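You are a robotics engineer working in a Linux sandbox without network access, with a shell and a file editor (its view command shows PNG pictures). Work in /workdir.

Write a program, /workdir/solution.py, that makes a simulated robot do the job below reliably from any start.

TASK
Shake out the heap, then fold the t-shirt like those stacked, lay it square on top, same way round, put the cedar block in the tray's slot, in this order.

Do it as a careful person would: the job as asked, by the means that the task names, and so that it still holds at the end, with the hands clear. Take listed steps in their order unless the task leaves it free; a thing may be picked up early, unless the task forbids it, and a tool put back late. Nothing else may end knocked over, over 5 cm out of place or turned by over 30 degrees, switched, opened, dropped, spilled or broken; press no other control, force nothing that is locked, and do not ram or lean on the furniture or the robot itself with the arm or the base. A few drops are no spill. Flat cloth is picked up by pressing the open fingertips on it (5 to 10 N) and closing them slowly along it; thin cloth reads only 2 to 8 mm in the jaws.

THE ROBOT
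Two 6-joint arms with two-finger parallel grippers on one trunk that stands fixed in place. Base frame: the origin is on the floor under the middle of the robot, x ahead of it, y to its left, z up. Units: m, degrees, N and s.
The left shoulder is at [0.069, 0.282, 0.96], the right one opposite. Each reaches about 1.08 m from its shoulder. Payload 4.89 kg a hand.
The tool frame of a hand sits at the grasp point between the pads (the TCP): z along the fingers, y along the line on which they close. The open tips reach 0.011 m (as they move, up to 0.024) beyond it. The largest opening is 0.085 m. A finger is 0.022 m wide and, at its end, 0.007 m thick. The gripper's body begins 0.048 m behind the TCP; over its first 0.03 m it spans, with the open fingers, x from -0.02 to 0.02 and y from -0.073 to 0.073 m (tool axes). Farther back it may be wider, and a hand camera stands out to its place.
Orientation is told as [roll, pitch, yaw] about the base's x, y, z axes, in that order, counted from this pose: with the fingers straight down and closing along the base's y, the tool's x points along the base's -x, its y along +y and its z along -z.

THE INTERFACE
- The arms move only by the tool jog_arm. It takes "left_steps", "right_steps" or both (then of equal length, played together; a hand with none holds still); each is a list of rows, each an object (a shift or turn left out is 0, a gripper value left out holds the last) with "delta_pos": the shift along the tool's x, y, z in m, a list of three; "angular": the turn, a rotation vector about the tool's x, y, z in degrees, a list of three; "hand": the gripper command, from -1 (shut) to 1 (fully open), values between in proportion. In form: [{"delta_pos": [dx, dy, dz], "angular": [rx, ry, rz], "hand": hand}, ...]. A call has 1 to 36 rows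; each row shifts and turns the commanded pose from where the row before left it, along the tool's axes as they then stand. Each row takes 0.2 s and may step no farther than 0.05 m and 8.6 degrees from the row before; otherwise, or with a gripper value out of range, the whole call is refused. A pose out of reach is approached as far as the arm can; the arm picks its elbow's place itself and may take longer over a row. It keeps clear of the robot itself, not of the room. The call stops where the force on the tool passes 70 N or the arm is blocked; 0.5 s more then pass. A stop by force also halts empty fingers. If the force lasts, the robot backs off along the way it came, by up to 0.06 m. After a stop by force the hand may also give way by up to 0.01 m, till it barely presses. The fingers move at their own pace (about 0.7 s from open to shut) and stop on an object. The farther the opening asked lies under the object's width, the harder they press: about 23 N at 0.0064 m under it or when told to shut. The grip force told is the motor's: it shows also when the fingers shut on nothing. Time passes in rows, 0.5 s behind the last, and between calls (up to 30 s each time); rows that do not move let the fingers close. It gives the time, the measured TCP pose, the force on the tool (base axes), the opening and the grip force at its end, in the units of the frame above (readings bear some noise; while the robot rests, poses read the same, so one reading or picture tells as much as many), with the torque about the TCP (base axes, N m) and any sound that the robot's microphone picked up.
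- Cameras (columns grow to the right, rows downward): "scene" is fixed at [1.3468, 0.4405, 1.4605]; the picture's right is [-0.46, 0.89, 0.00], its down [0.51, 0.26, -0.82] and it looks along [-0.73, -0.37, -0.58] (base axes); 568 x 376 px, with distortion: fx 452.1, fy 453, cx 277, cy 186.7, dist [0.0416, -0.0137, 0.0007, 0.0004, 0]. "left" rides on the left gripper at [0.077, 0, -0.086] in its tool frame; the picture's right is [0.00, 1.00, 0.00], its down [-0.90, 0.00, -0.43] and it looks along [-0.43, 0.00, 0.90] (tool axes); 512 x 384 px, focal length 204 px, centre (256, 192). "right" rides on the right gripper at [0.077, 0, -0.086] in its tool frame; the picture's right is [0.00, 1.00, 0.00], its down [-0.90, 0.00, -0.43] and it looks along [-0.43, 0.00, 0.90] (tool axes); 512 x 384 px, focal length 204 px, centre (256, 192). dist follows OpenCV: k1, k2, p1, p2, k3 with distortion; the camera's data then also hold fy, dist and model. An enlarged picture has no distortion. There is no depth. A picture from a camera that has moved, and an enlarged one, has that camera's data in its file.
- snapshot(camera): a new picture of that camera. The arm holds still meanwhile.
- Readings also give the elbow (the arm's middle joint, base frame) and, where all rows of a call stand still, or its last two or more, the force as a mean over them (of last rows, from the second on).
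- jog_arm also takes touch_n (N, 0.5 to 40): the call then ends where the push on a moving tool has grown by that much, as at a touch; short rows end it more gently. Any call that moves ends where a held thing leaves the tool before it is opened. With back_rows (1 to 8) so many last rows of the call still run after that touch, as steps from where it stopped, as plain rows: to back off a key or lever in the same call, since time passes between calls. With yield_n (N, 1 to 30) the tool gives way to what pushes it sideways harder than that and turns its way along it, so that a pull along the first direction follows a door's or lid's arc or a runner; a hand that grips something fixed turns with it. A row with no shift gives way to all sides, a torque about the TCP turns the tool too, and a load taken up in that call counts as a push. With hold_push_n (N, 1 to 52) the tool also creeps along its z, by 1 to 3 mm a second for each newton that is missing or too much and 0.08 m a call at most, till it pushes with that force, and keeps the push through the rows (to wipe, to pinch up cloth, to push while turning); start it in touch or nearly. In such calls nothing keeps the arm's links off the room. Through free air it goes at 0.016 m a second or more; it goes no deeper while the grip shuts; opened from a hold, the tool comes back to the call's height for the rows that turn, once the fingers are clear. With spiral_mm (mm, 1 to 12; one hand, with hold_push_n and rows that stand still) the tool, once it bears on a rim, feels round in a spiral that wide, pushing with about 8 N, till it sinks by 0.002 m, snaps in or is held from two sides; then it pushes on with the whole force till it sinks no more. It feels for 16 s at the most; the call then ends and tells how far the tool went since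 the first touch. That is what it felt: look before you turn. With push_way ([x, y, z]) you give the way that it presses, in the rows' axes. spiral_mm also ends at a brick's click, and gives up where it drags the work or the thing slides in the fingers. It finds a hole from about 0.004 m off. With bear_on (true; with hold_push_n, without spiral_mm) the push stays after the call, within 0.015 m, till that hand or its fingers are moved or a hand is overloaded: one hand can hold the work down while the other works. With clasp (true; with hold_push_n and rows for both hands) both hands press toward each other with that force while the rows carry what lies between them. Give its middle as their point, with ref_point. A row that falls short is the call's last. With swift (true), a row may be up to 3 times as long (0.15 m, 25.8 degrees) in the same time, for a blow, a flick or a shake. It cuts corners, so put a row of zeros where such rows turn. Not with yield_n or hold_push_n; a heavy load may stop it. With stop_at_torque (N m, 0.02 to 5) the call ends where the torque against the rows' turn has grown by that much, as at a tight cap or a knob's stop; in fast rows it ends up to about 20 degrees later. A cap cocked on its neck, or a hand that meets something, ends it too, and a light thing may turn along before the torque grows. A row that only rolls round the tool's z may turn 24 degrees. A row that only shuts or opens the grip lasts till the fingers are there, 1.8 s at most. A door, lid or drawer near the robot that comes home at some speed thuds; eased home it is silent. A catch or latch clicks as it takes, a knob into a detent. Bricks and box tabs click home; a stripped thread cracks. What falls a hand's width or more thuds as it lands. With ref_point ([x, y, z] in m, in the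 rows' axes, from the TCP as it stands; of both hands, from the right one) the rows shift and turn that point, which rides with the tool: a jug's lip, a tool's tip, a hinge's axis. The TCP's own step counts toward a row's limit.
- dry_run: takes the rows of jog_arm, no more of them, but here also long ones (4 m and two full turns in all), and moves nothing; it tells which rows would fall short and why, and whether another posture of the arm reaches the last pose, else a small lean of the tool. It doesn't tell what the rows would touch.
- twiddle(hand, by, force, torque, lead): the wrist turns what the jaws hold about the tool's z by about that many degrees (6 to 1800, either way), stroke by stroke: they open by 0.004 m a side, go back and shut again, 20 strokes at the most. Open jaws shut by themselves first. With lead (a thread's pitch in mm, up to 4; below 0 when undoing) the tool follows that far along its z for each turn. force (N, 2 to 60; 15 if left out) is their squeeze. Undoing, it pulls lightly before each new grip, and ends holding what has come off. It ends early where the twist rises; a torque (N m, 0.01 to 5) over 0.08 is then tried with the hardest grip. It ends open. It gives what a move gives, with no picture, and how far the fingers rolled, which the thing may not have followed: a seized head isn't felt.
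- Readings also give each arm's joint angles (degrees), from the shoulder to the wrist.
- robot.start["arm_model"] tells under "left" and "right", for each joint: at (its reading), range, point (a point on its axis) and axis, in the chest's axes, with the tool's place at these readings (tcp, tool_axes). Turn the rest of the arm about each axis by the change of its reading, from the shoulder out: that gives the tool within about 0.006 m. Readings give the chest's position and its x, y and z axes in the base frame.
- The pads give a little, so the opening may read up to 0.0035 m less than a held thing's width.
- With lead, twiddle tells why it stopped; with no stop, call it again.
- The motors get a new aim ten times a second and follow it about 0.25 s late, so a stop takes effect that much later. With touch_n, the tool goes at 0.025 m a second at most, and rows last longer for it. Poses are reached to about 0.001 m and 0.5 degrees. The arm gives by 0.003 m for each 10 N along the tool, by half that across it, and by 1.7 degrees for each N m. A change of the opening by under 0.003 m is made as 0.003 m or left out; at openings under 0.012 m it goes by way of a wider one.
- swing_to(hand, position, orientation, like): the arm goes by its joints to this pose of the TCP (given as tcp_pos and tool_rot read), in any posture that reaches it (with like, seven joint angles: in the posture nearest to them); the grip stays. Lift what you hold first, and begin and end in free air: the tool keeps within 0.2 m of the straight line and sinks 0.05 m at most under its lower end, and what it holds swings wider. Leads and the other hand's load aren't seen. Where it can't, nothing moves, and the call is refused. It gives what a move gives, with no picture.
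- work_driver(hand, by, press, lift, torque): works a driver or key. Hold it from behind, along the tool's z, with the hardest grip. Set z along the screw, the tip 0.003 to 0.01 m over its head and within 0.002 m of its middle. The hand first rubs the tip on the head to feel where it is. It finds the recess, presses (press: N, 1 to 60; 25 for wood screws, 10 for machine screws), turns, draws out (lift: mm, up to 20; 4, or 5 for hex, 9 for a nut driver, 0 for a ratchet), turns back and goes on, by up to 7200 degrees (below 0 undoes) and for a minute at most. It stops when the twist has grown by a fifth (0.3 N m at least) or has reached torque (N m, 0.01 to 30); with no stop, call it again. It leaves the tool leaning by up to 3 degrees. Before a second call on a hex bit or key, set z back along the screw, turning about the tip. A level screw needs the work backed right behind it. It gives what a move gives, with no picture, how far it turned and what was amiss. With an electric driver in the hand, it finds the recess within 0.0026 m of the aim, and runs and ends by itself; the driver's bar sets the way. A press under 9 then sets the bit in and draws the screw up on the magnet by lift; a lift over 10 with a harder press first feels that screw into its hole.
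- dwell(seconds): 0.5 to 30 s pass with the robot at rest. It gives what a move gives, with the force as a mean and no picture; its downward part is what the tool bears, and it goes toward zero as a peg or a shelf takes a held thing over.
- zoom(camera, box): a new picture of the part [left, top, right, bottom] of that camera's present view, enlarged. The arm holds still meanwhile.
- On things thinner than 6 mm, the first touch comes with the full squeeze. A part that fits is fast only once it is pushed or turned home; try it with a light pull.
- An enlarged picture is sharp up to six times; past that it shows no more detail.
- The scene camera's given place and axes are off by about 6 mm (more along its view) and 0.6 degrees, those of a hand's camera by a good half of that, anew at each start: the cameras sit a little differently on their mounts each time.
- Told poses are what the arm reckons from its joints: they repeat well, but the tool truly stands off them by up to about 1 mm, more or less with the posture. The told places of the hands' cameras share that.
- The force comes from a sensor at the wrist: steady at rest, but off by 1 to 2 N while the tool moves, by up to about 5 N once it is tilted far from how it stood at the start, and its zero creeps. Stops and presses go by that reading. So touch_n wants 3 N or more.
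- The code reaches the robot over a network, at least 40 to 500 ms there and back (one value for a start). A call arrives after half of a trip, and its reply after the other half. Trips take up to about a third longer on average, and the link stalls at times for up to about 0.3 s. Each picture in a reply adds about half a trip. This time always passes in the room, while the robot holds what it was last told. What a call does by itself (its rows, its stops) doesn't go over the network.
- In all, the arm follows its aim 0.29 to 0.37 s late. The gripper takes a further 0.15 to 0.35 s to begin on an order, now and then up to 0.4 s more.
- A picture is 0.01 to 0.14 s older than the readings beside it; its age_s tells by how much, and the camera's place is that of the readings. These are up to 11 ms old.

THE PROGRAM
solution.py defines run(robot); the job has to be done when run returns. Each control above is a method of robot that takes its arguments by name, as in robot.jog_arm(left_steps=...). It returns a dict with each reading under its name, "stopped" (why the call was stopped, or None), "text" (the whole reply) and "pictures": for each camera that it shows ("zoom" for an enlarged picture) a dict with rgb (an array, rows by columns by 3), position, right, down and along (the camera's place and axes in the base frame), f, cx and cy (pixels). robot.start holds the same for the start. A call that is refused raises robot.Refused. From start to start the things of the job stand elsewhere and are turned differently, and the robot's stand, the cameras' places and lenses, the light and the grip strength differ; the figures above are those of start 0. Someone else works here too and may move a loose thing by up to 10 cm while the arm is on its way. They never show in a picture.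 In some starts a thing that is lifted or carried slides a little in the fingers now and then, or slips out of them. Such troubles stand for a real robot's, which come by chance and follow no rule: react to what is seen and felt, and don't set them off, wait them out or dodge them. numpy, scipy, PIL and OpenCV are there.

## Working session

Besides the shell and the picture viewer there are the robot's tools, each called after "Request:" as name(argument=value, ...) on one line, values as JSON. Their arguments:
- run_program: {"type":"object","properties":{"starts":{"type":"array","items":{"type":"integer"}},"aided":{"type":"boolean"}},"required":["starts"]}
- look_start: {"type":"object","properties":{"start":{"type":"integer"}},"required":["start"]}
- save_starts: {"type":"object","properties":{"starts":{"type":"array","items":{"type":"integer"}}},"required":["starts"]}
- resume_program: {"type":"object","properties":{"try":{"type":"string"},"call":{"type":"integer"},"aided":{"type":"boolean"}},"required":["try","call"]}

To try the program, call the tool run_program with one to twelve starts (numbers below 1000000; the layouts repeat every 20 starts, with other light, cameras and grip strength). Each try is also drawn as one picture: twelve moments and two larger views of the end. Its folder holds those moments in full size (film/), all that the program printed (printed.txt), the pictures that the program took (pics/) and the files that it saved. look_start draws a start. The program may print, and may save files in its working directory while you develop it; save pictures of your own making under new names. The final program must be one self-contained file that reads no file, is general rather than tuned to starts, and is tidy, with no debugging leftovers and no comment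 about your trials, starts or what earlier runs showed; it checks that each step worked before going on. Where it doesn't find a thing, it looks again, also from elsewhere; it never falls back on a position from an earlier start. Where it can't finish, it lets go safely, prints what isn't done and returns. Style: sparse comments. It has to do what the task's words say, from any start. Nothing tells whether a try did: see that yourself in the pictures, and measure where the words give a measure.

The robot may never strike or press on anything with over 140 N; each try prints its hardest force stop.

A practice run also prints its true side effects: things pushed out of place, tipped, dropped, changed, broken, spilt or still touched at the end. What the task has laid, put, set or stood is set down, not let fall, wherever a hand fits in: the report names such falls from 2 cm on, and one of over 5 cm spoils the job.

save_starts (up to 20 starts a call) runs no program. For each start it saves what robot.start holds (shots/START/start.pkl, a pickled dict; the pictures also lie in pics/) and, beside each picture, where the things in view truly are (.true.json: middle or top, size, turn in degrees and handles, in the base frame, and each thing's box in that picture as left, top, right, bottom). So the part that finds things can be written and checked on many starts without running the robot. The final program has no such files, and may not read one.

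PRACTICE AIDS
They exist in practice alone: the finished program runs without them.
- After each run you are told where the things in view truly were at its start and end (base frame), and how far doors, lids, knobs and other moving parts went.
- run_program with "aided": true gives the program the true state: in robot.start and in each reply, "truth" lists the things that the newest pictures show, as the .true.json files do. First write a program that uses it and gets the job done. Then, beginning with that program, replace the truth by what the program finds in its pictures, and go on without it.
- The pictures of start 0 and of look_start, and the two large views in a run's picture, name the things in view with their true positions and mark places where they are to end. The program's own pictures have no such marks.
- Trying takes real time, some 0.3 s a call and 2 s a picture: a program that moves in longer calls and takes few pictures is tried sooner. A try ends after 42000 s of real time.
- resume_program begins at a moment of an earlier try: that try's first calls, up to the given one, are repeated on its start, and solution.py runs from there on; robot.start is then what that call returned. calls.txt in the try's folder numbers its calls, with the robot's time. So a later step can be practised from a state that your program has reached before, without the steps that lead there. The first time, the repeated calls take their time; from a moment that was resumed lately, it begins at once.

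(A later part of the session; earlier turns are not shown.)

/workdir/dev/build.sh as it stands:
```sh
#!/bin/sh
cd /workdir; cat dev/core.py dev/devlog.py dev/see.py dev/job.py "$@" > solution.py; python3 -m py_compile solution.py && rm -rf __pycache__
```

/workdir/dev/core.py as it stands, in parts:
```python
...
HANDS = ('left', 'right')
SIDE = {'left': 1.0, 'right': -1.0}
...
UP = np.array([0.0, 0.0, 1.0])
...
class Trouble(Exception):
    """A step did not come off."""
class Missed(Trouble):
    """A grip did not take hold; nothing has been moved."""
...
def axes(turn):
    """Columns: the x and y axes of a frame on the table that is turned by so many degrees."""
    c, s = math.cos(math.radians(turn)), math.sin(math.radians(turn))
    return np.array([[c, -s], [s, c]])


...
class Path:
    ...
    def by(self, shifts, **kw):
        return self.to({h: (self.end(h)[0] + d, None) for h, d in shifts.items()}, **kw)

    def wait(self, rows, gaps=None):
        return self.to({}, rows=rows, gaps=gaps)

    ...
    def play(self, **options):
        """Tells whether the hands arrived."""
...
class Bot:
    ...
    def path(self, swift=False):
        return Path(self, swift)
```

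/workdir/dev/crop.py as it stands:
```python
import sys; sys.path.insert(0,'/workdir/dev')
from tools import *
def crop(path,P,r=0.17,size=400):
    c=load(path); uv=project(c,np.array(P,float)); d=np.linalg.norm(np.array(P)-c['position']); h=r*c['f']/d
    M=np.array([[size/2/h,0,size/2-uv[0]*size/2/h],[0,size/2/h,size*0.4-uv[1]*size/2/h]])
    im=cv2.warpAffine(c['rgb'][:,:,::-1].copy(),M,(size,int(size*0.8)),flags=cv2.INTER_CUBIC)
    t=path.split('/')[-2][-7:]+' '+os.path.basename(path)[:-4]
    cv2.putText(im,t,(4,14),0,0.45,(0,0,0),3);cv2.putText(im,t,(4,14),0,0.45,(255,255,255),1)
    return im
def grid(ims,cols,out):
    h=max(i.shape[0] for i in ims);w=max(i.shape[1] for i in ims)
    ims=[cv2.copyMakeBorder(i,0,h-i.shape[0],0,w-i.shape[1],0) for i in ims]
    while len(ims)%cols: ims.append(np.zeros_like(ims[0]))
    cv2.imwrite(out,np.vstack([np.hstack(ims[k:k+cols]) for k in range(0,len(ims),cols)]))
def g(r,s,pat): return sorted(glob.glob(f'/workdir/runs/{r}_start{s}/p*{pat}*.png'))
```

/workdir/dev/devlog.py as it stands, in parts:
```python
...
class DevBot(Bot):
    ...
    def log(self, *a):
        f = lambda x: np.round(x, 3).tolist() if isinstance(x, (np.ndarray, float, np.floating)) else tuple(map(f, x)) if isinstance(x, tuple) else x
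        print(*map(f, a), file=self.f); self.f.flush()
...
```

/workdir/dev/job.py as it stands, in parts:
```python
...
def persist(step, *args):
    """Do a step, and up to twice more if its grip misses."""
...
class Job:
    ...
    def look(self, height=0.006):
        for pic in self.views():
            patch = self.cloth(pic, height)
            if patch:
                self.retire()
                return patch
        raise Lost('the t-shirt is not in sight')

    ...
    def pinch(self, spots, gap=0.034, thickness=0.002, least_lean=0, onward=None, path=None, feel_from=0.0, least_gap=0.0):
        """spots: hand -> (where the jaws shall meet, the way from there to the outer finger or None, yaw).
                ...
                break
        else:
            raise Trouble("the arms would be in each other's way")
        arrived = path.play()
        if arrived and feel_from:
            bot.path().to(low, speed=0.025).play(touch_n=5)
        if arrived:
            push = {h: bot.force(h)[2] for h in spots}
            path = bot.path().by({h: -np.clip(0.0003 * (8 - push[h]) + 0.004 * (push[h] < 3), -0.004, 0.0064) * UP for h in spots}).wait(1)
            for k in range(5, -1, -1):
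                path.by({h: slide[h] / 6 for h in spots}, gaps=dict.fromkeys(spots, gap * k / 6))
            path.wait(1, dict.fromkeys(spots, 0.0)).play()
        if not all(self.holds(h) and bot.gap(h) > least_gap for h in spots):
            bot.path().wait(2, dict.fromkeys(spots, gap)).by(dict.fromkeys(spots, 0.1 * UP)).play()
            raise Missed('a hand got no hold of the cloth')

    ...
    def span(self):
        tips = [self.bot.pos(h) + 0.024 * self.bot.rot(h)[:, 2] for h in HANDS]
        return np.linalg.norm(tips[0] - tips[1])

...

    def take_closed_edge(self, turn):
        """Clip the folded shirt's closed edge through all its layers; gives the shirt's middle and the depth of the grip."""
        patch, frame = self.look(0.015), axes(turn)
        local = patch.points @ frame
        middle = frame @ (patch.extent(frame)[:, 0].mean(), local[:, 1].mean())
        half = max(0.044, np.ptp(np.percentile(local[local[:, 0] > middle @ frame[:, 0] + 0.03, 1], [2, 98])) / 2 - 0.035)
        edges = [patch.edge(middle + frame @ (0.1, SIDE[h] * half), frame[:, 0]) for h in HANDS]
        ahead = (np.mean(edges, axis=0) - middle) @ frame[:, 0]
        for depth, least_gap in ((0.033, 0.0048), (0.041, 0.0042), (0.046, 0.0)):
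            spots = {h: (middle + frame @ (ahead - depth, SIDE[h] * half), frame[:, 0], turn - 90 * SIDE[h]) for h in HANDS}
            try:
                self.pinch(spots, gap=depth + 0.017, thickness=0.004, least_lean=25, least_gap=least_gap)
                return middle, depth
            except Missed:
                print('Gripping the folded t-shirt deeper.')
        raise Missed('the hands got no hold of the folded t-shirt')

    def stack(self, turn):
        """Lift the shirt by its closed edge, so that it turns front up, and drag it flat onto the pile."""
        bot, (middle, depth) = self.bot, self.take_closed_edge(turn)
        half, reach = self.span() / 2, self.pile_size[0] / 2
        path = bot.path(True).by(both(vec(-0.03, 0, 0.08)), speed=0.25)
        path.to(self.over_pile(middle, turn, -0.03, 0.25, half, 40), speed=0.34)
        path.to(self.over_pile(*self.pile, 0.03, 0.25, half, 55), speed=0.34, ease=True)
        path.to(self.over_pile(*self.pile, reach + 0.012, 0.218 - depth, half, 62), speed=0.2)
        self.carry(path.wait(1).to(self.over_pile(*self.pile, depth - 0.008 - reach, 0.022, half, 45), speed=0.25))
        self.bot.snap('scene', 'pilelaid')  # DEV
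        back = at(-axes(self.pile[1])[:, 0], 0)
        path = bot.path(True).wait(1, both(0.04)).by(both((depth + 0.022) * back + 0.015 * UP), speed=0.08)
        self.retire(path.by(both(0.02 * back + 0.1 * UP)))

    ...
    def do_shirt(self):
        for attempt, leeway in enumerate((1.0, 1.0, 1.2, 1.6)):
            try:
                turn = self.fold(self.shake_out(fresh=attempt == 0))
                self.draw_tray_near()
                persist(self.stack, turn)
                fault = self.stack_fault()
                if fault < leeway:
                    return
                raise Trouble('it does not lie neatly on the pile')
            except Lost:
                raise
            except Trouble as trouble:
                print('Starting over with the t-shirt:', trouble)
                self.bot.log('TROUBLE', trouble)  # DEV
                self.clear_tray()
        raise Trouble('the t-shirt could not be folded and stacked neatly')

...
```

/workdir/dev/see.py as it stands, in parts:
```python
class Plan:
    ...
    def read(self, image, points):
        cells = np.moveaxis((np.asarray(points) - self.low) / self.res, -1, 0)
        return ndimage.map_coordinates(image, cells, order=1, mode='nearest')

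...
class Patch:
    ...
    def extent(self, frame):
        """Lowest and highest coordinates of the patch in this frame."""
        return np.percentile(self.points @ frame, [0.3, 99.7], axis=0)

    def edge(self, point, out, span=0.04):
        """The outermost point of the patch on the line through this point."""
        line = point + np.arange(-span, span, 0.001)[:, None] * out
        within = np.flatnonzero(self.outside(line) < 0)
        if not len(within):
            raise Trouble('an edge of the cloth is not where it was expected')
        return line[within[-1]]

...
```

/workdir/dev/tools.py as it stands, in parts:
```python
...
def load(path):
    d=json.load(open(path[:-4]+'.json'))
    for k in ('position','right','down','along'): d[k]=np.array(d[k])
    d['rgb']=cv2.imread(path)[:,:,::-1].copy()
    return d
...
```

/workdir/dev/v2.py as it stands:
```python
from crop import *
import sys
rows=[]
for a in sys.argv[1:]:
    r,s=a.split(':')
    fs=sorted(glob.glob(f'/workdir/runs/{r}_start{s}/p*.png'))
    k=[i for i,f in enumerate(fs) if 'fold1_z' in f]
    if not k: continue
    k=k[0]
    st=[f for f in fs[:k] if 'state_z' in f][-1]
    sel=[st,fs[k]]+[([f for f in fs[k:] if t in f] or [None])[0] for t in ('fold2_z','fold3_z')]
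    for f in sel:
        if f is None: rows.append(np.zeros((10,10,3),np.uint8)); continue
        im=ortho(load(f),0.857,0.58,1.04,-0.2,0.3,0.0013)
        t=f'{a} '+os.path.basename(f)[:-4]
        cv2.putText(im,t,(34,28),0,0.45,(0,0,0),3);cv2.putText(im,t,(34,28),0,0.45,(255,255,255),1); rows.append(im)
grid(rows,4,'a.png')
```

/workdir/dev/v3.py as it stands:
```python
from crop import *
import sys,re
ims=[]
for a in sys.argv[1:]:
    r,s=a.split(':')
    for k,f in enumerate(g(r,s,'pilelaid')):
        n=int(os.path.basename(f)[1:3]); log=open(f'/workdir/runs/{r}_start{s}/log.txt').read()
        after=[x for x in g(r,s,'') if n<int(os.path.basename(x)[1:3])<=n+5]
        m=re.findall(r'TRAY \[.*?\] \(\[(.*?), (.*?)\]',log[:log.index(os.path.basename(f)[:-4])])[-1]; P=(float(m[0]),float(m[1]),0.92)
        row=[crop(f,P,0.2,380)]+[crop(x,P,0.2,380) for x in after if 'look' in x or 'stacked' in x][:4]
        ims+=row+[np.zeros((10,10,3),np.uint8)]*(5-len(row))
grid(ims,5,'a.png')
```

```bash
cd /workdir; for d in runs/016_*; do echo == $d; grep -E '^(STATE|TROUBLE|FOLD|TRAY|STACKED)|would' $d/log.txt | cut -c1-210; done
```

```text
== runs/016_start31
STATE misfit 33.087 area 0.022 flat True origin [0.993, 0.345] d [-0.301, -0.953] front True sh False hem False off [0.249, 0.117, 0.128, 0.222] False
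STATE misfit 3.225 area 0.076 flat False origin [0.481, 0.031] d [1.0, 0.008] front True sh False hem True off [0.097, 0.006, 0.007, 0.021] False
STATE misfit 7.66 area 0.109 flat True origin [0.595, 0.051] d [1.0, -0.012] front False sh True hem True off [0.002, 0.006, 0.003, 0.062] True
FOLD held left [-0.011, -0.009, -0.01] -0.001
FOLD held right [0.012, 0.01, 0.001] 0.018
FOLD held right [-0.008, -0.008, -0.005] 0.002
FOLD sides [[-0.007, -0.007, -0.008, -0.006, -0.011, -0.016], [-0.002, -0.002, -0.005, -0.005, -0.008, -0.015]]
FOLD cross [0.187, 0.176] 0.97 -0.668
TRAY [-0.03, -0.151] ([0.758, 0.505], 2.5) ([0.769, 0.355], 3.0)
TRAY [-0.0, -0.003] ([0.729, 0.355], 1.0) ([0.738, 0.205], 2.0)
STACKED [-0.092, -0.089] [0.103, 0.095] [-0.094, -0.094] [0.112, 0.102] [0.009, 0.002] [0.008, 0.002] [0.249, 0.174, 0.559, 0.22, 0.195] ([0.729, 0.355], 1.0) [0.196, 0.18]
== runs/016_start32
STATE misfit 32.747 area 0.021 flat True origin [0.71, 0.172] d [-0.029, -1.0] front True sh False hem False off [0.094, 0.306, 0.23, 0.275] False
STATE misfit 5.057 area 0.074 flat False origin [0.496, 0.047] d [0.981, 0.196] front False sh False hem True off [0.104, 0.005, 0.007, 0.046] False
STATE misfit 5.386 area 0.113 flat True origin [0.606, 0.034] d [0.998, 0.058] front False sh True hem True off [0.005, 0.003, 0.005, 0.045] True
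FOLD held left [-0.012, -0.014, -0.019] -0.006
#56 dry left hand would fall short: row 8, 9 (row 8: the arm would meet the other arm; short by 0.041 m and 3.0 degrees; another posture of the arm reaches the last pose) 
FOLD held right [0.002, 0.0, -0.001] 0.009
FOLD held right [-0.007, -0.006, -0.006] 0.002
FOLD sides [[-0.01, -0.013, -0.017, -0.02, -0.028, -0.034], [-0.005, -0.003, -0.003, -0.001, -0.001, -0.008]]
FOLD cross [0.185, 0.179] 0.945 3.352
TRAY [-0.005, -0.178] ([0.747, 0.515], 3.5) ([0.759, 0.365], 3.5)
TRAY [-0.0, 0.0] ([0.742, 0.335], 3.5) ([0.754, 0.185], 3.5)
STACKED [-0.094, -0.089] [0.095, 0.089] [-0.096, -0.093] [0.105, 0.094] [0.015, 0.011] [0.001, 0.002] [0.179, 0.335, 0.563, 0.552, 0.051] ([0.742, 0.335], 3.5) [0.198, 0.183]
== runs/016_start33
STATE misfit 33.135 area 0.019 flat True origin [0.668, -0.244] d [0.288, 0.958] front True sh False hem False off [0.275, 0.11, 0.135, 0.285] False
STATE misfit 5.63 area 0.073 flat False origin [0.457, 0.019] d [0.997, 0.082] front True sh False hem True off [0.097, 0.017, 0.003, 0.027] False
STATE misfit 9.581 area 0.108 flat True origin [0.593, 0.058] d [1.0, -0.011] front False sh True hem True off [0.003, 0.007, 0.003, 0.039] False
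STATE misfit 9.549 area 0.108 flat True origin [0.606, 0.051] d [1.0, -0.002] front False sh True hem True off [0.007, 0.007, 0.005, 0.049] True
FOLD held left [-0.002, -0.004, -0.01] 0.004
FOLD held left [-0.01, -0.012, -0.012] -0.003
FOLD held right [-0.004, -0.004, -0.006] 0.004
FOLD sides [[-0.008, -0.008, -0.012, -0.014, -0.02, -0.023], [-0.006, -0.008, -0.01, -0.012, -0.014, -0.017]]
FOLD cross [0.188, 0.162] 0.949 -0.114
TRAY [-0.01, -0.196] ([0.75, 0.542], 0.5) ([0.756, 0.394], 1.0)
TRAY [-0.0, -0.004] ([0.74, 0.348], 0.5) ([0.746, 0.202], 1.0)
STACKED [-0.097, -0.086] [0.083, 0.074] [-0.098, -0.089] [0.09, 0.078] [0.012, 0.003] [-0.018, 0.006] [0.606, 0.716, 0.412, 0.306, 0.139] ([0.74, 0.348], 0.5) [0.194, 0.178]
== runs/016_start34
STATE misfit 32.61 area 0.021 flat True origin [1.138, 0.166] d [-0.996, -0.086] front True sh False hem False off [0.249, 0.108, 0.134, 0.292] False
STATE misfit 7.061 area 0.068 flat False origin [0.47, 0.04] d [0.987, 0.163] front False sh False hem True off [0.076, 0.009, 0.001, 0.04] False
STATE misfit 5.557 area 0.11 flat False origin [0.62, 0.045] d [0.998, 0.06] front False sh True hem True off [0.005, 0.005, 0.003, 0.035] False
STATE misfit 8.451 area 0.11 flat True origin [0.608, 0.04] d [0.999, 0.043] front False sh True hem True off [0.005, 0.013, 0.009, 0.052] True
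FOLD held left [0.001, -0.0, -0.008] 0.008
FOLD held left [-0.002, -0.004, -0.008] 0.004
FOLD held left [-0.008, -0.009, -0.01] -0.001
FOLD held right [-0.007, -0.009, -0.01] 0.0
FOLD sides [[-0.008, -0.01, -0.01, -0.014, -0.021, -0.023], [-0.003, -0.007, -0.008, -0.009, -0.014, -0.023]]
FOLD cross [0.184, 0.168] 0.96 2.462
TRAY [-0.0, -0.205] ([0.741, 0.541], 0.0) ([0.741, 0.391], 0.0)
TRAY [-0.0, -0.001] ([0.739, 0.337], 0.0) ([0.742, 0.187], 0.0)
STACKED [-0.095, -0.083] [0.087, 0.087] [-0.097, -0.091] [0.099, 0.089] [0.016, 0.003] [0.001, -0.003] [0.44, 0.56, 0.706, 0.4, 0.025] ([0.739, 0.337], 0.0) [0.196, 0.18]
== runs/016_start35
STATE misfit 32.345 area 0.021 flat True origin [0.722, 0.181] d [-0.071, -0.997] front True sh False hem False off [0.088, 0.304, 0.226, 0.271] False
STATE misfit 5.804 area 0.072 flat False origin [0.499, 0.059] d [0.994, 0.11] front False sh False hem True off [0.095, 0.005, 0.001, 0.045] False
STATE misfit 6.018 area 0.111 flat True origin [0.612, 0.054] d [1.0, -0.021] front False sh True hem True off [0.005, 0.005, 0.001, 0.045] True
FOLD held left [-0.009, -0.008, -0.011] -0.001
FOLD held right [-0.006, -0.009, -0.012] 0.0
FOLD sides [[-0.011, -0.01, -0.013, -0.016, -0.022, -0.027], [-0.0, -0.001, -0.004, -0.003, -0.006, -0.01]]
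FOLD cross [0.186, 0.166] 0.955 -1.178
TRAY [-0.045, -0.182] ([0.782, 0.536], -8.5) ([0.763, 0.391], -8.5)
TRAY [-0.0, -0.003] ([0.735, 0.356], -8.0) ([0.718, 0.211], -8.0)
STACKED [-0.078, -0.077] [0.096, 0.088] [-0.081, -0.081] [0.102, 0.095] [0.034, 0.005] [0.015, -0.003] [0.737, 0.74, 0.394, 0.851, 0.37] ([0.735, 0.356], -8.0) [0.193, 0.177]
== runs/016_start37
STATE misfit 32.543 area 0.022 flat True origin [1.135, 0.169] d [-0.995, -0.099] front True sh False hem False off [0.25, 0.107, 0.13, 0.288] False
STATE misfit 5.354 area 0.075 flat False origin [0.486, 0.041] d [0.977, 0.214] front False sh False hem True off [0.104, 0.005, 0.007, 0.03] False
STATE misfit 4.913 area 0.116 flat True origin [0.599, 0.045] d [0.999, 0.053] front False sh True hem True off [0.003, 0.002, 0.003, 0.032] True
FOLD held left [-0.008, -0.008, -0.011] -0.001
#56 dry left hand would fall short: row 8, 9 (row 8: the arm would meet the other arm; short by 0.048 m and 4.0 degrees; another posture of the arm reaches the last pose) 
FOLD held right [-0.01, -0.009, -0.011] -0.001
FOLD sides [[-0.008, -0.01, -0.011, -0.01, -0.011, -0.015], [-0.006, -0.005, -0.007, -0.008, -0.01, -0.015]]
FOLD cross [0.193, 0.17] 0.949 3.021
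TRAY [-0.05, -0.173] ([0.772, 0.538], -9.0) ([0.751, 0.389], -9.0)
TRAY [-0.0, 0.0] ([0.721, 0.365], -9.0) ([0.702, 0.216], -9.5)
STACKED [-0.097, -0.085] [0.085, 0.087] [-0.101, -0.093] [0.093, 0.094] [0.012, 0.004] [0.003, -0.002] [0.551, 0.627, 0.459, 0.301, 0.084] ([0.721, 0.365], -9.0) [0.198, 0.182]
```

```bash
cd /workdir/dev; cp ../solution.py solution_016.py; cp core.py core_016.py; cp see.py see_016.py; cp job.py job_016.py; python v3.py 016:31 016:32 016:33 016:34 016:35 016:37
```

```text
(no output)
```

View /workdir/dev/a.png

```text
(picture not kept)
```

```bash
cd /workdir; awk '/^TRAY/{n++} n>=2' runs/016_start35/log.txt | grep -v "pic p\| dry " | cut -c1-230 | head -30; for s in 31 32 33 34 37; do echo == $s; awk '/^TRAY/{n++} n>=2' runs/016_start$s/log.txt | grep jog_arm | head -4| cut -c1-230; done
```

```text
TRAY [-0.0, -0.003] ([0.735, 0.356], -8.0) ([0.718, 0.211], -8.0)
#87 jog_arm n=2 t=145.2 real=4  {'swift': True} | l [0.72, 0.12, 1.25] [0, -5, -5] F[0.0, -0.2, -0.4] g0.0852 | r [0.6, -0.249, 1.18] [0, -10, 20] F[0.8, 0.0, -0.8] g0.0848
#91 jog_arm n=8 t=147.7 real=22  {'swift': True} | l [0.802, 0.096, 0.883] [0, -25, -91] F[0.7, -0.2, 1.1] g0.0500 | r [0.799, -0.009, 0.882] [0, -25, 88] F[-0.4, 1.0, 1.4] g0.0500
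#92 jog_arm n=9 t=150.8 real=126   | l [0.778, 0.097, 0.883] [0, -25, -92] F[4.1, -0.4, 12.7] g0.0048 | r [0.776, -0.009, 0.882] [0, -25, 89] F[3.2, 0.8, 14.9] g0.0072
#93 jog_arm n=5 t=154.8 real=113   | l [0.778, 0.097, 0.975] [0, -25, -91] F[1.0, -0.3, -0.7] g0.0500 | r [0.775, -0.008, 0.975] [0, -25, 89] F[-0.5, 1.3, -0.1] g0.0496
#96 jog_arm n=4 t=156.4 real=14  {'swift': True} | l [0.799, 0.098, 0.882] [0, -25, -92] F[0.0, -0.3, 1.4] g0.0580 | r [0.796, -0.007, 0.881] [0, -25, 89] F[0.2, 0.9, 1.3] g0.0588
#97 jog_arm n=9 t=158.8 real=72   | l [0.772, 0.099, 0.883] [1, -25, -92] F[4.4, -0.2, 14.7] g0.0036 | r [0.77, -0.006, 0.883] [-1, -25, 89] F[2.8, 2.0, 15.4] g0.0036
#98 jog_arm n=5 t=162.9 real=107   | l [0.771, 0.098, 0.974] [0, -25, -91] F[0.8, -0.4, -1.0] g0.0584 | r [0.769, -0.005, 0.974] [0, -25, 89] F[0.3, 0.8, -0.6] g0.0584
#101 jog_arm n=4 t=164.6 real=15  {'swift': True} | l [0.796, 0.097, 0.88] [0, -25, -91] F[0.9, -0.2, 0.2] g0.0636 | r [0.794, -0.007, 0.88] [0, -25, 89] F[0.0, 0.9, 0.8] g0.0636
#102 jog_arm n=9 t=167.1 real=56   | l [0.766, 0.097, 0.878] [0, -25, -91] F[3.4, -0.6, 8.8] g0.0000 | r [0.764, -0.007, 0.88] [-1, -25, 89] F[3.1, 0.9, 12.1] g0.0008
#103 jog_arm n=5 t=170.5 real=111   | l [0.765, 0.097, 0.973] [0, -25, -91] F[0.3, 0.0, -1.0] g0.0628 | r [0.763, -0.006, 0.973] [0, -25, 88] F[-0.3, 1.3, -1.0] g0.0632
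#104 jog_arm n=5 t=172.3 real=11  {'swift': True} | l [0.72, 0.12, 1.25] [0, -5, -5] F[-0.2, -0.2, 0.3] g0.0852 | r [0.602, -0.251, 1.181] [0, -10, 20] F[-0.8, 0.6, -0.7] g0.0852
#108 jog_arm n=8 t=174.8 real=21  {'swift': True} | l [0.736, 0.101, 0.882] [-1, -25, -91] F[0.4, 0.1, 0.7] g0.0504 | r [0.737, -0.005, 0.882] [0, -25, 89] F[-0.5, 1.9, 1.7] g0.0504
#109 jog_arm n=9 t=177.2 real=91   | l [0.714, 0.101, 0.882] [0, -25, -91] F[4.6, -0.6, 14.1] g0.0060 | r [0.714, -0.006, 0.882] [0, -25, 89] F[3.3, 0.8, 13.9] g0.0064
#110 jog_arm n=23 t=182.8 real=189  {'swift': True} | l [0.655, 0.42, 0.951] [48, -18, -116] F[1.5, -1.1, 2.3] g0.0036 | r [0.641, 0.316, 0.948] [-47, -17, 100] F[0.4, 0.1, 0.6] g0.0044
#112 jog_arm n=14 t=188.9 real=141  {'swift': True} | l [0.721, 0.12, 1.248] [0, -5, -5] F[0.1, 0.2, 0.0] g0.0848 | r [0.6, -0.25, 1.181] [0, -10, 20] F[-0.4, 1.0, -0.9] g0.0848
#114 jog_arm n=3 t=191.2 real=9  {'swift': True} | l [0.776, 0.354, 1.149] [0, 0, 0] F[0.0, 0.3, 0.1] g0.0848
#116 jog_arm n=3 t=192.7 real=6  {'swift': True} | l [0.775, 0.618, 1.149] [0, 0, 0] F[0.0, 0.3, -0.5] g0.0848
STACKED [-0.078, -0.077] [0.096, 0.088] [-0.081, -0.081] [0.102, 0.095] [0.034, 0.005] [0.015, -0.003] [0.737, 0.74, 0.394, 0.851, 0.37] ([0.735, 0.356], -8.0) [0.193, 0.177]
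#119 jog_arm n=4 t=194.3 real=6  {'swift': True} | l [0.738, 0.229, 1.149] [1, 0, 0] F[0.1, 0.5, 0.3] g0.0848
#121 jog_arm n=6 t=197.4 real=12  {'swift': True} | l [0.713, 0.174, 0.902] [0, 0, -8] F[-0.1, 0.1, 0.3] g0.0280
#122 jog_arm n=4 t=198.8 real=6  {'touch_n': 6} | l [0.713, 0.173, 0.883] [0, 0, -8] F[0.1, 0.1, 0.2] g0.0280
#123 jog_arm n=1 t=200.2 real=24   | l [0.713, 0.173, 0.883] [0, 0, -8] F[-0.1, 0.1, 1.9] g0.0060
#124 jog_arm n=15 t=203.9 real=49   | l [0.758, 0.355, 0.883] [0, 0, -8] F[-1.8, -3.6, 0.6] g0.0060
#125 jog_arm n=5 t=205.9 real=14   | l [0.757, 0.354, 1.043] [0, 0, -8] F[0.1, 0.4, -0.2] g0.0220
#126 jog_arm n=2 t=207.6 real=6  {'swift': True} | l [0.782, 0.412, 1.15] [0, 0, 0] F[0.1, 0.4, 0.2] g0.0852
#128 jog_arm n=3 t=210.0 real=10  {'swift': True} | l [0.722, 0.121, 1.248] [0, -5, -5] F[-0.4, -0.3, -0.1] g0.0852 | r [0.6, -0.248, 1.18] [0, -10, 20] F[-0.3, 0.1, -0.3] g0.0848
#130 jog_arm n=4 t=211.7 real=7  {'swift': True} | l [0.783, 0.413, 1.149] [0, 0, 0] F[-0.2, 0.2, 0.4] g0.0852
#132 jog_arm n=1 t=212.9 real=5  {'swift': True} | l [0.83, 0.377, 1.072] [0, 0, 0] F[-0.4, -0.1, 0.2] g0.0852
#134 jog_arm n=4 t=215.3 real=9  {'swift': True} | l [0.721, 0.122, 1.249] [0, -5, -5] F[-0.1, 0.1, 0.0] g0.0852 | r [0.601, -0.251, 1.178] [0, -10, 20] F[0.0, 0.7, -0.8] g0.0848
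== 31
#95 jog_arm n=2 t=175.8 real=5  {'swift': True} | l [0.72, 0.119, 1.249] [0, -5, -5] F[-0.2, 0.3, 0.3] g0.0851 | r [0.6, -0.25, 1.18] [0, -10, 20] F[0.0, 1.2, 0.5] g0.0851
#97 jog_arm n=8 t=178.8 real=21  {'swift': True} | l [0.778, 0.106, 0.882] [0, -25, -91] F[-0.6, -0.1, 3.8] g0.0505 | r [0.777, -0.015, 0.881] [0, -25, 89] F[1.9, 0.8, 2.8] g0.0505
#98 jog_arm n=9 t=181.5 real=81   | l [0.754, 0.105, 0.884] [0, -26, -91] F[1.7, -0.3, 7.9] g0.0069 | r [0.754, -0.016, 0.882] [-1, -25, 89] F[4.6, 1.0, 13.4] g0.0073
#99 jog_arm n=23 t=186.9 real=151  {'swift': True} | l [0.638, 0.414, 0.955] [48, -17, -107] F[0.8, -1.6, 1.3] g0.0050 | r [0.641, 0.294, 0.949] [-48, -17, 109] F[0.1, 4.1, 2.1] g0.0063
== 32
#88 jog_arm n=2 t=154.0 real=7  {'swift': True} | l [0.721, 0.121, 1.248] [0, -5, -5] F[0.3, -0.1, 0.2] g0.0852 | r [0.6, -0.25, 1.18] [0, -10, 20] F[0.2, -0.1, -0.5] g0.0852
#90 jog_arm n=8 t=156.6 real=27  {'swift': True} | l [0.793, 0.096, 0.883] [0, -25, -86] F[-0.7, 0.2, 1.3] g0.0504 | r [0.801, -0.023, 0.882] [0, -25, 93] F[-0.7, -0.6, 1.7] g0.0504
#91 jog_arm n=9 t=159.8 real=128   | l [0.769, 0.095, 0.883] [0, -25, -87] F[3.4, 0.0, 12.4] g0.0067 | r [0.778, -0.025, 0.882] [0, -25, 93] F[1.7, -0.3, 12.3] g0.0067
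#92 jog_arm n=22 t=165.2 real=179  {'swift': True} | l [0.648, 0.389, 0.95] [48, -17, -105] F[3.3, -0.6, 1.7] g0.0055 | r [0.655, 0.27, 0.948] [-48, -17, 112] F[0.1, 1.0, 0.8] g0.0060
== 33
#108 jog_arm n=2 t=216.2 real=8  {'swift': True} | l [0.72, 0.12, 1.25] [0, -5, -5] F[0.3, -0.4, -0.1] g0.0847 | r [0.601, -0.249, 1.18] [0, -10, 20] F[0.4, -0.3, 0.5] g0.0853
#112 jog_arm n=8 t=219.5 real=25  {'swift': True} | l [0.791, 0.106, 0.884] [0, -25, -90] F[-0.4, 0.9, 2.2] g0.0499 | r [0.79, -0.003, 0.882] [0, -25, 90] F[0.3, 0.5, 2.9] g0.0499
#113 jog_arm n=9 t=222.1 real=132   | l [0.768, 0.106, 0.884] [0, -25, -90] F[3.7, 0.1, 14.3] g0.0064 | r [0.766, -0.002, 0.882] [0, -25, 90] F[3.8, 0.4, 12.7] g0.0081
#114 jog_arm n=22 t=228.3 real=282  {'swift': True} | l [0.651, 0.401, 0.951] [47, -17, -108] F[-2.4, -0.6, 0.4] g0.0049 | r [0.652, 0.293, 0.95] [-48, -17, 109] F[1.6, 1.7, 1.0] g0.0072
== 34
#102 jog_arm n=2 t=215.6 real=7  {'swift': True} | l [0.719, 0.119, 1.25] [0, -5, -5] F[-0.3, 0.5, 0.0] g0.0853 | r [0.6, -0.25, 1.179] [0, -10, 20] F[-0.2, -0.1, -0.4] g0.0853
#106 jog_arm n=8 t=219.5 real=34  {'swift': True} | l [0.802, 0.1, 0.883] [0, -25, -87] F[0.5, 0.0, 1.3] g0.0504 | r [0.805, -0.007, 0.884] [0, -25, 93] F[-0.1, 0.0, 0.2] g0.0500
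#107 jog_arm n=9 t=222.3 real=111   | l [0.778, 0.1, 0.884] [1, -25, -88] F[3.9, -1.0, 12.3] g0.0083 | r [0.782, -0.008, 0.883] [-1, -25, 93] F[2.0, -1.2, 9.7] g0.0072
#108 jog_arm n=22 t=227.9 real=205  {'swift': True} | l [0.65, 0.39, 0.951] [47, -18, -108] F[2.0, 0.3, 1.8] g0.0072 | r [0.65, 0.284, 0.952] [-47, -17, 108] F[-0.3, 0.2, -0.6] g0.0050
== 37
#86 jog_arm n=3 t=150.9 real=5  {'swift': True} | l [0.719, 0.12, 1.25] [0, -5, -5] F[0.8, 0.8, -0.6] g0.0853 | r [0.6, -0.25, 1.178] [0, -10, 20] F[0.6, -0.3, -0.1] g0.0848
#88 jog_arm n=8 t=153.3 real=23  {'swift': True} | l [0.778, 0.11, 0.882] [0, -25, -87] F[1.8, -0.6, 0.0] g0.0505 | r [0.783, -0.004, 0.882] [0, -25, 93] F[-1.3, 0.1, 1.1] g0.0500
#89 jog_arm n=9 t=155.7 real=105   | l [0.755, 0.108, 0.882] [1, -25, -87] F[6.1, -0.1, 13.0] g0.0076 | r [0.76, -0.005, 0.882] [0, -25, 93] F[3.1, 0.4, 13.6] g0.0076
#90 jog_arm n=23 t=161.2 real=185  {'swift': True} | l [0.641, 0.435, 0.949] [48, -17, -117] F[4.7, 0.8, -1.1] g0.0065 | r [0.622, 0.324, 0.947] [-48, -17, 100] F[2.3, -0.7, 2.9] g0.0073
```

```bash
cd /workdir/dev; cat > t25.py <<'E'
import glob,re
for f in sorted(glob.glob('/workdir/runs/01[1-9]_*/log.txt')+glob.glob('/workdir/runs/02*/log.txt')):
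    L=open(f).read().split('\n'); idx=[i for i,l in enumerate(L) if l.startswith('TRAY')]
    if not idx: continue
    out=[]
    for l in L[idx[0]:]:
        if l.startswith('STACKED'): out.append(re.findall(r'\[[^\[\]]*\]',l)[-3]); break
        m=re.match(r'#\d+ jog_arm n=(\d+) .*\| l (\[.*?\]) .* F\[.*, (.*?)\] g(\S+) \| r (\[.*?\]) .* F\[.*, (.*?)\] g(\S+)',l)
        if m and float(m[4])<0.02 and float(m[7])<0.02: out.append('n%s x%.3f F%s/%s g%s/%s;'%(m[1],eval(m[2])[0],m[3],m[6],m[4][3:],m[7][3:]))
    print(f.split('/')[-2],*out)
E
python t25.py; python - <<'E'
from crop import *
fs=[f for f in g('016',35,'look_left') if 33<=int(os.path.basename(f)[1:3])<=38]
grid([crop(f,(0.7,0.05,0.86),0.2,420) for f in fs],6,'a.png')
d=json.load(open(g('014',4,'stacked_scene')[0][:-3]+'json')); print(d['truth'])
for t in json.load(open('/workdir/shots/4/pics/000_scene.true.json'))['things']:
    if 'folded' in t['name']: print(t)
E
```

```text
011_start10 n9 x0.794 F13.0/6.1 g065/068; n23 x0.664 F-2.8/0.4 g051/032; [0.514, 0.521, 0.655, 0.969]
011_start14 n9 x0.780 F7.0/10.6 g069/023; n23 x0.654 F-0.8/-1.4 g060/023; [0.878, 1.101, 0.622, 0.687]
011_start5 n9 x0.784 F12.1/9.1 g048/024; n23 x0.642 F0.6/-0.2 g040/024; [0.766, 1.501, 0.786, 0.496]
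011_start6 n9 x0.792 F12.3/8.5 g068/042; n23 x0.632 F-0.6/1.9 g049/027; [0.475, 0.568, 0.697, 0.138]
012_start13 n9 x0.778 F11.1/12.2 g059/059; n23 x0.648 F-1.0/1.5 g052/052; [0.407, 0.718, 0.67, 0.509]
013_start0 n9 x0.812 F12.0/10.5 g060/056; n22 x0.630 F-0.1/-1.3 g040/043; [0.351, 0.26, 0.578, 0.406]
013_start1 n9 x0.775 F11.4/10.2 g056/064; n23 x0.624 F-0.4/0.5 g040/048; [0.449, 0.42, 0.628, 0.305]
013_start19 n9 x0.768 F10.9/11.3 g063/066; n23 x0.639 F1.7/1.4 g049/063; [0.357, 0.342, 0.749, 0.286]
013_start2 n9 x0.792 F9.1/5.0 g048/056; n22 x0.640 F-0.2/-2.6 g031/056; [0.204, 0.106, 1.382, 0.72]
013_start3 n9 x0.793 F9.7/11.6 g028/063; n23 x0.639 F-0.9/0.1 g024/056; [0.515, 0.938, 0.765, 0.612]
014_start10
014_start4 n9 x0.770 F11.7/7.7 g056/056; n17 x0.832 F-1.9/-0.5 g045/048; n6 x0.654 F-0.9/-0.3 g045/048; [0.329, 0.246, 0.668, 0.257, 0.267]
014_start9 n9 x0.751 F6.5/9.2 g070/074; n17 x0.835 F-0.3/-1.2 g062/062; n6 x0.653 F0.9/-0.6 g062/062;
016_start31 n9 x0.754 F7.9/13.4 g069/073; n23 x0.638 F1.3/2.1 g050/063; [0.249, 0.174, 0.559, 0.22, 0.195]
016_start32 n9 x0.769 F12.4/12.3 g067/067; n22 x0.648 F1.7/0.8 g055/060; [0.179, 0.335, 0.563, 0.552, 0.051]
016_start33 n9 x0.768 F14.3/12.7 g064/081; n22 x0.651 F0.4/1.0 g049/072; [0.606, 0.716, 0.412, 0.306, 0.139]
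016_start34 n9 x0.778 F12.3/9.7 g083/072; n22 x0.650 F1.8/-0.6 g072/050; [0.44, 0.56, 0.706, 0.4, 0.025]
016_start35 n9 x0.778 F12.7/14.9 g048/072; n9 x0.772 F14.7/15.4 g036/036; n9 x0.766 F8.8/12.1 g000/008; n9 x0.714 F14.1/13.9 g060/064; n23 x0.655 F2.3/0.6 g036/044; [0.737, 0.74, 0.394, 0.851, 0.37]
016_start37 n9 x0.755 F13.0/13.6 g076/076; n23 x0.641 F-1.1/2.9 g065/073; [0.551, 0.627, 0.459, 0.301, 0.084]
{'name': 'yellow t-shirt', 'centre': [0.742, 0.348, 0.934], 'corners': [[0.659, 0.426, 0.935], [0.659, 0.27, 0.942], [0.82, 0.257, 0.919], [0.83, 0.44, 0.929]], 'top_z': 0.956, 'own_corners': [[0.825, 0.398, 0.928], [0.817, 0.33, 0.926], [0.796, 0.343, 0.937], [0.778, 0.344, 0.928]], 'lies_open': 0.3, 'neck': [0.849, 0.345, 0.916]}
```

View /workdir/dev/a.png

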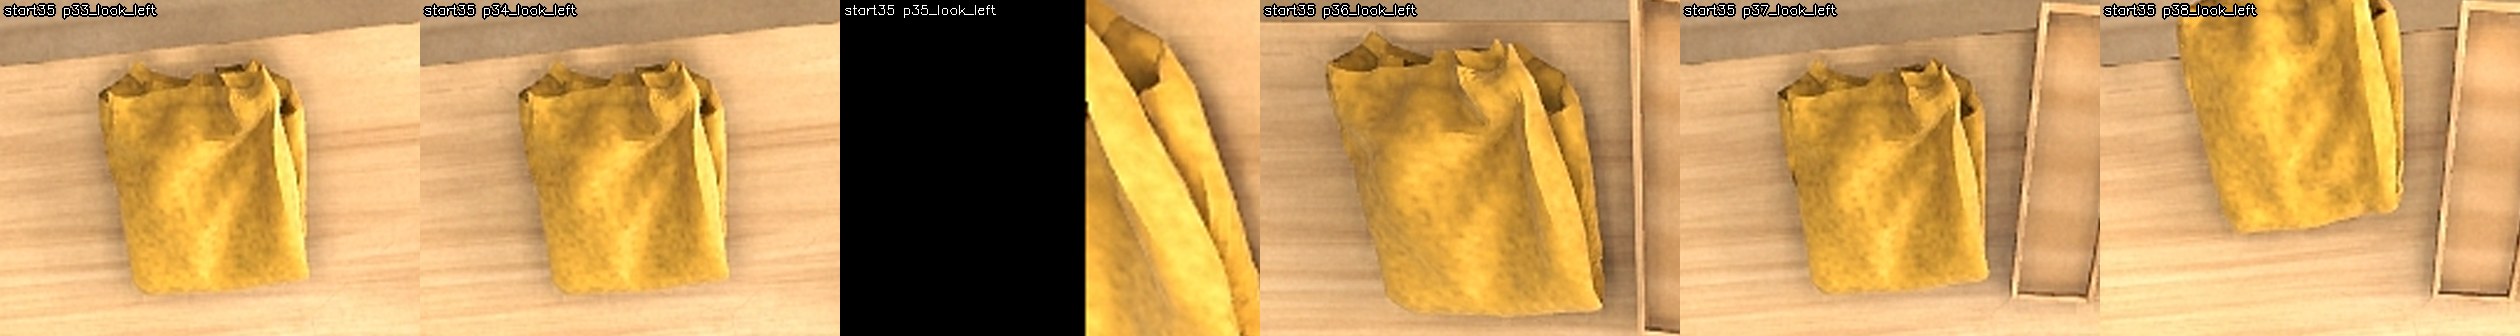

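```bash
cd /workdir/dev; python - <<'E'
def sub(f,a,b,n=1):
    s=open(f).read(); assert s.count(a)==n,(f,a,s.count(a)); open(f,'w').write(s.replace(a,b))
sub('job.py','''            bot.path().wait(2, dict.fromkeys(spots, gap)).by(dict.fromkeys(spots, 0.1 * UP)).play()
            raise Missed('a hand got no hold of the cloth')''','''            path = bot.path()
            for k in (1, 2, 3):
                path.by({h: 0.003 * UP - slide[h] / 3 for h in spots}, gaps=dict.fromkeys(spots, gap * k / 3))
            path.wait(1, dict.fromkeys(spots, gap)).by(dict.fromkeys(spots, 0.09 * UP)).play()
            raise Missed('a hand got no good hold of the cloth')''')
s=open('job.py').read(); i=s.index("    def take_closed_edge"); j=s.index("        half, reach = self.span() / 2")
s=s[:i]+'''    def take_closed_edge(self, turn, depth):
        """Clip the folded shirt's closed edge through all its layers; gives the shirt's middle."""
        frame = axes(turn)
        for least_gap in (0.004, 0.004, 0.0, 0.0):
            patch = self.look(0.015)
            local = patch.points @ frame
            middle = frame @ (patch.extent(frame)[:, 0].mean(), local[:, 1].mean())
            half = max(0.044, np.ptp(np.percentile(local[local[:, 0] > middle @ frame[:, 0] + 0.03, 1], [2, 98])) / 2 - 0.035)
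            edges = [patch.edge(middle + frame @ (0.1, SIDE[h] * half), frame[:, 0]) for h in HANDS]
            ahead = (np.mean(edges, axis=0) - middle) @ frame[:, 0]
            spots = {h: (middle + frame @ (ahead - depth, SIDE[h] * half), frame[:, 0], turn - 90 * SIDE[h]) for h in HANDS}
            try:
                self.pinch(spots, gap=depth + 0.017, thickness=0.004, least_lean=25, least_gap=least_gap)
                return middle
            except Missed as miss:
                print('Gripping again:', miss)
        raise Trouble('the hands got no hold of the folded t-shirt')

    def stack(self, turn, depth=0.033):
        """Lift the shirt by its closed edge, so that it turns front up, and drag it flat onto the pile."""
        bot, middle = self.bot, self.take_closed_edge(turn, depth)
'''+s[j:]
open('job.py','w').write(s)
sub('job.py',"persist(self.stack, turn)","self.stack(turn)")
E
./build.sh; python t22.py 2>&1 | grep -v "dry\|FOLD" | cut -c1-200; python v2.py 016:31 016:32 016:33 016:34 016:35 016:37
```

```text
== side 0.02
   postures {'right': ([0.96, -0.08], 'want', 0, 'yaw', 15, 'lean', 30), 'left': ([0.72, -0.11], 'want', 0, 'yaw', 0, 'lean', 35)}
   t=17.2 calls=9
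== side 0.032
   postures {'right': ([0.96, -0.08], 'want', 0, 'yaw', 15, 'lean', 30), 'left': ([0.72, -0.11], 'want', 0, 'yaw', 0, 'lean', 35)}
   t=17.2 calls=9
== side 0.044
   postures {'right': ([0.96, -0.08], 'want', 0, 'yaw', 15, 'lean', 30), 'left': ([0.72, -0.11], 'want', 0, 'yaw', 0, 'lean', 35)}
   t=17.2 calls=9
== stack
   postures {'left': ([0.79, 0.1], 'want', -90, 'yaw', -90, 'lean', 25), 'right': ([0.79, 0.01], 'want', 90, 'yaw', 90, 'lean', 25)}
WARN call 4 {'right reach': (17, array([0.803, 0.32 , 1.114]), np.float64(0.0), array([ 42.,  77.,   2., 142., 110., -67.]))}
inf
   t=16.8 calls=7
== stack
   postures {'left': ([0.82, 0.09], 'want', -94, 'yaw', -94, 'lean', 25), 'right': ([0.82, 0.0], 'want', 86, 'yaw', 86, 'lean', 25)}
   t=13.8 calls=5
== swap
   postures {'left': ([0.87, 0.13], 'want', -94, 'yaw', -94, 'lean', 0), 'right': ([0.85, -0.12], 'want', 86, 'yaw', 86, 'lean', 0)}
   postures {'left': ([0.9, -0.04], 'want', -180, 'yaw', -180, 'lean', -25), 'right': ([0.67, -0.04], 'want', 0, 'yaw', 0, 'lean', 25)}
   postures {'right': ([0.9, -0.05], 'want', 180, 'yaw', -180, 'lean', -10), 'left': ([0.67, -0.07], 'want', 0, 'yaw', 0, 'lean', 10)}
   t=34.0 calls=12
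```

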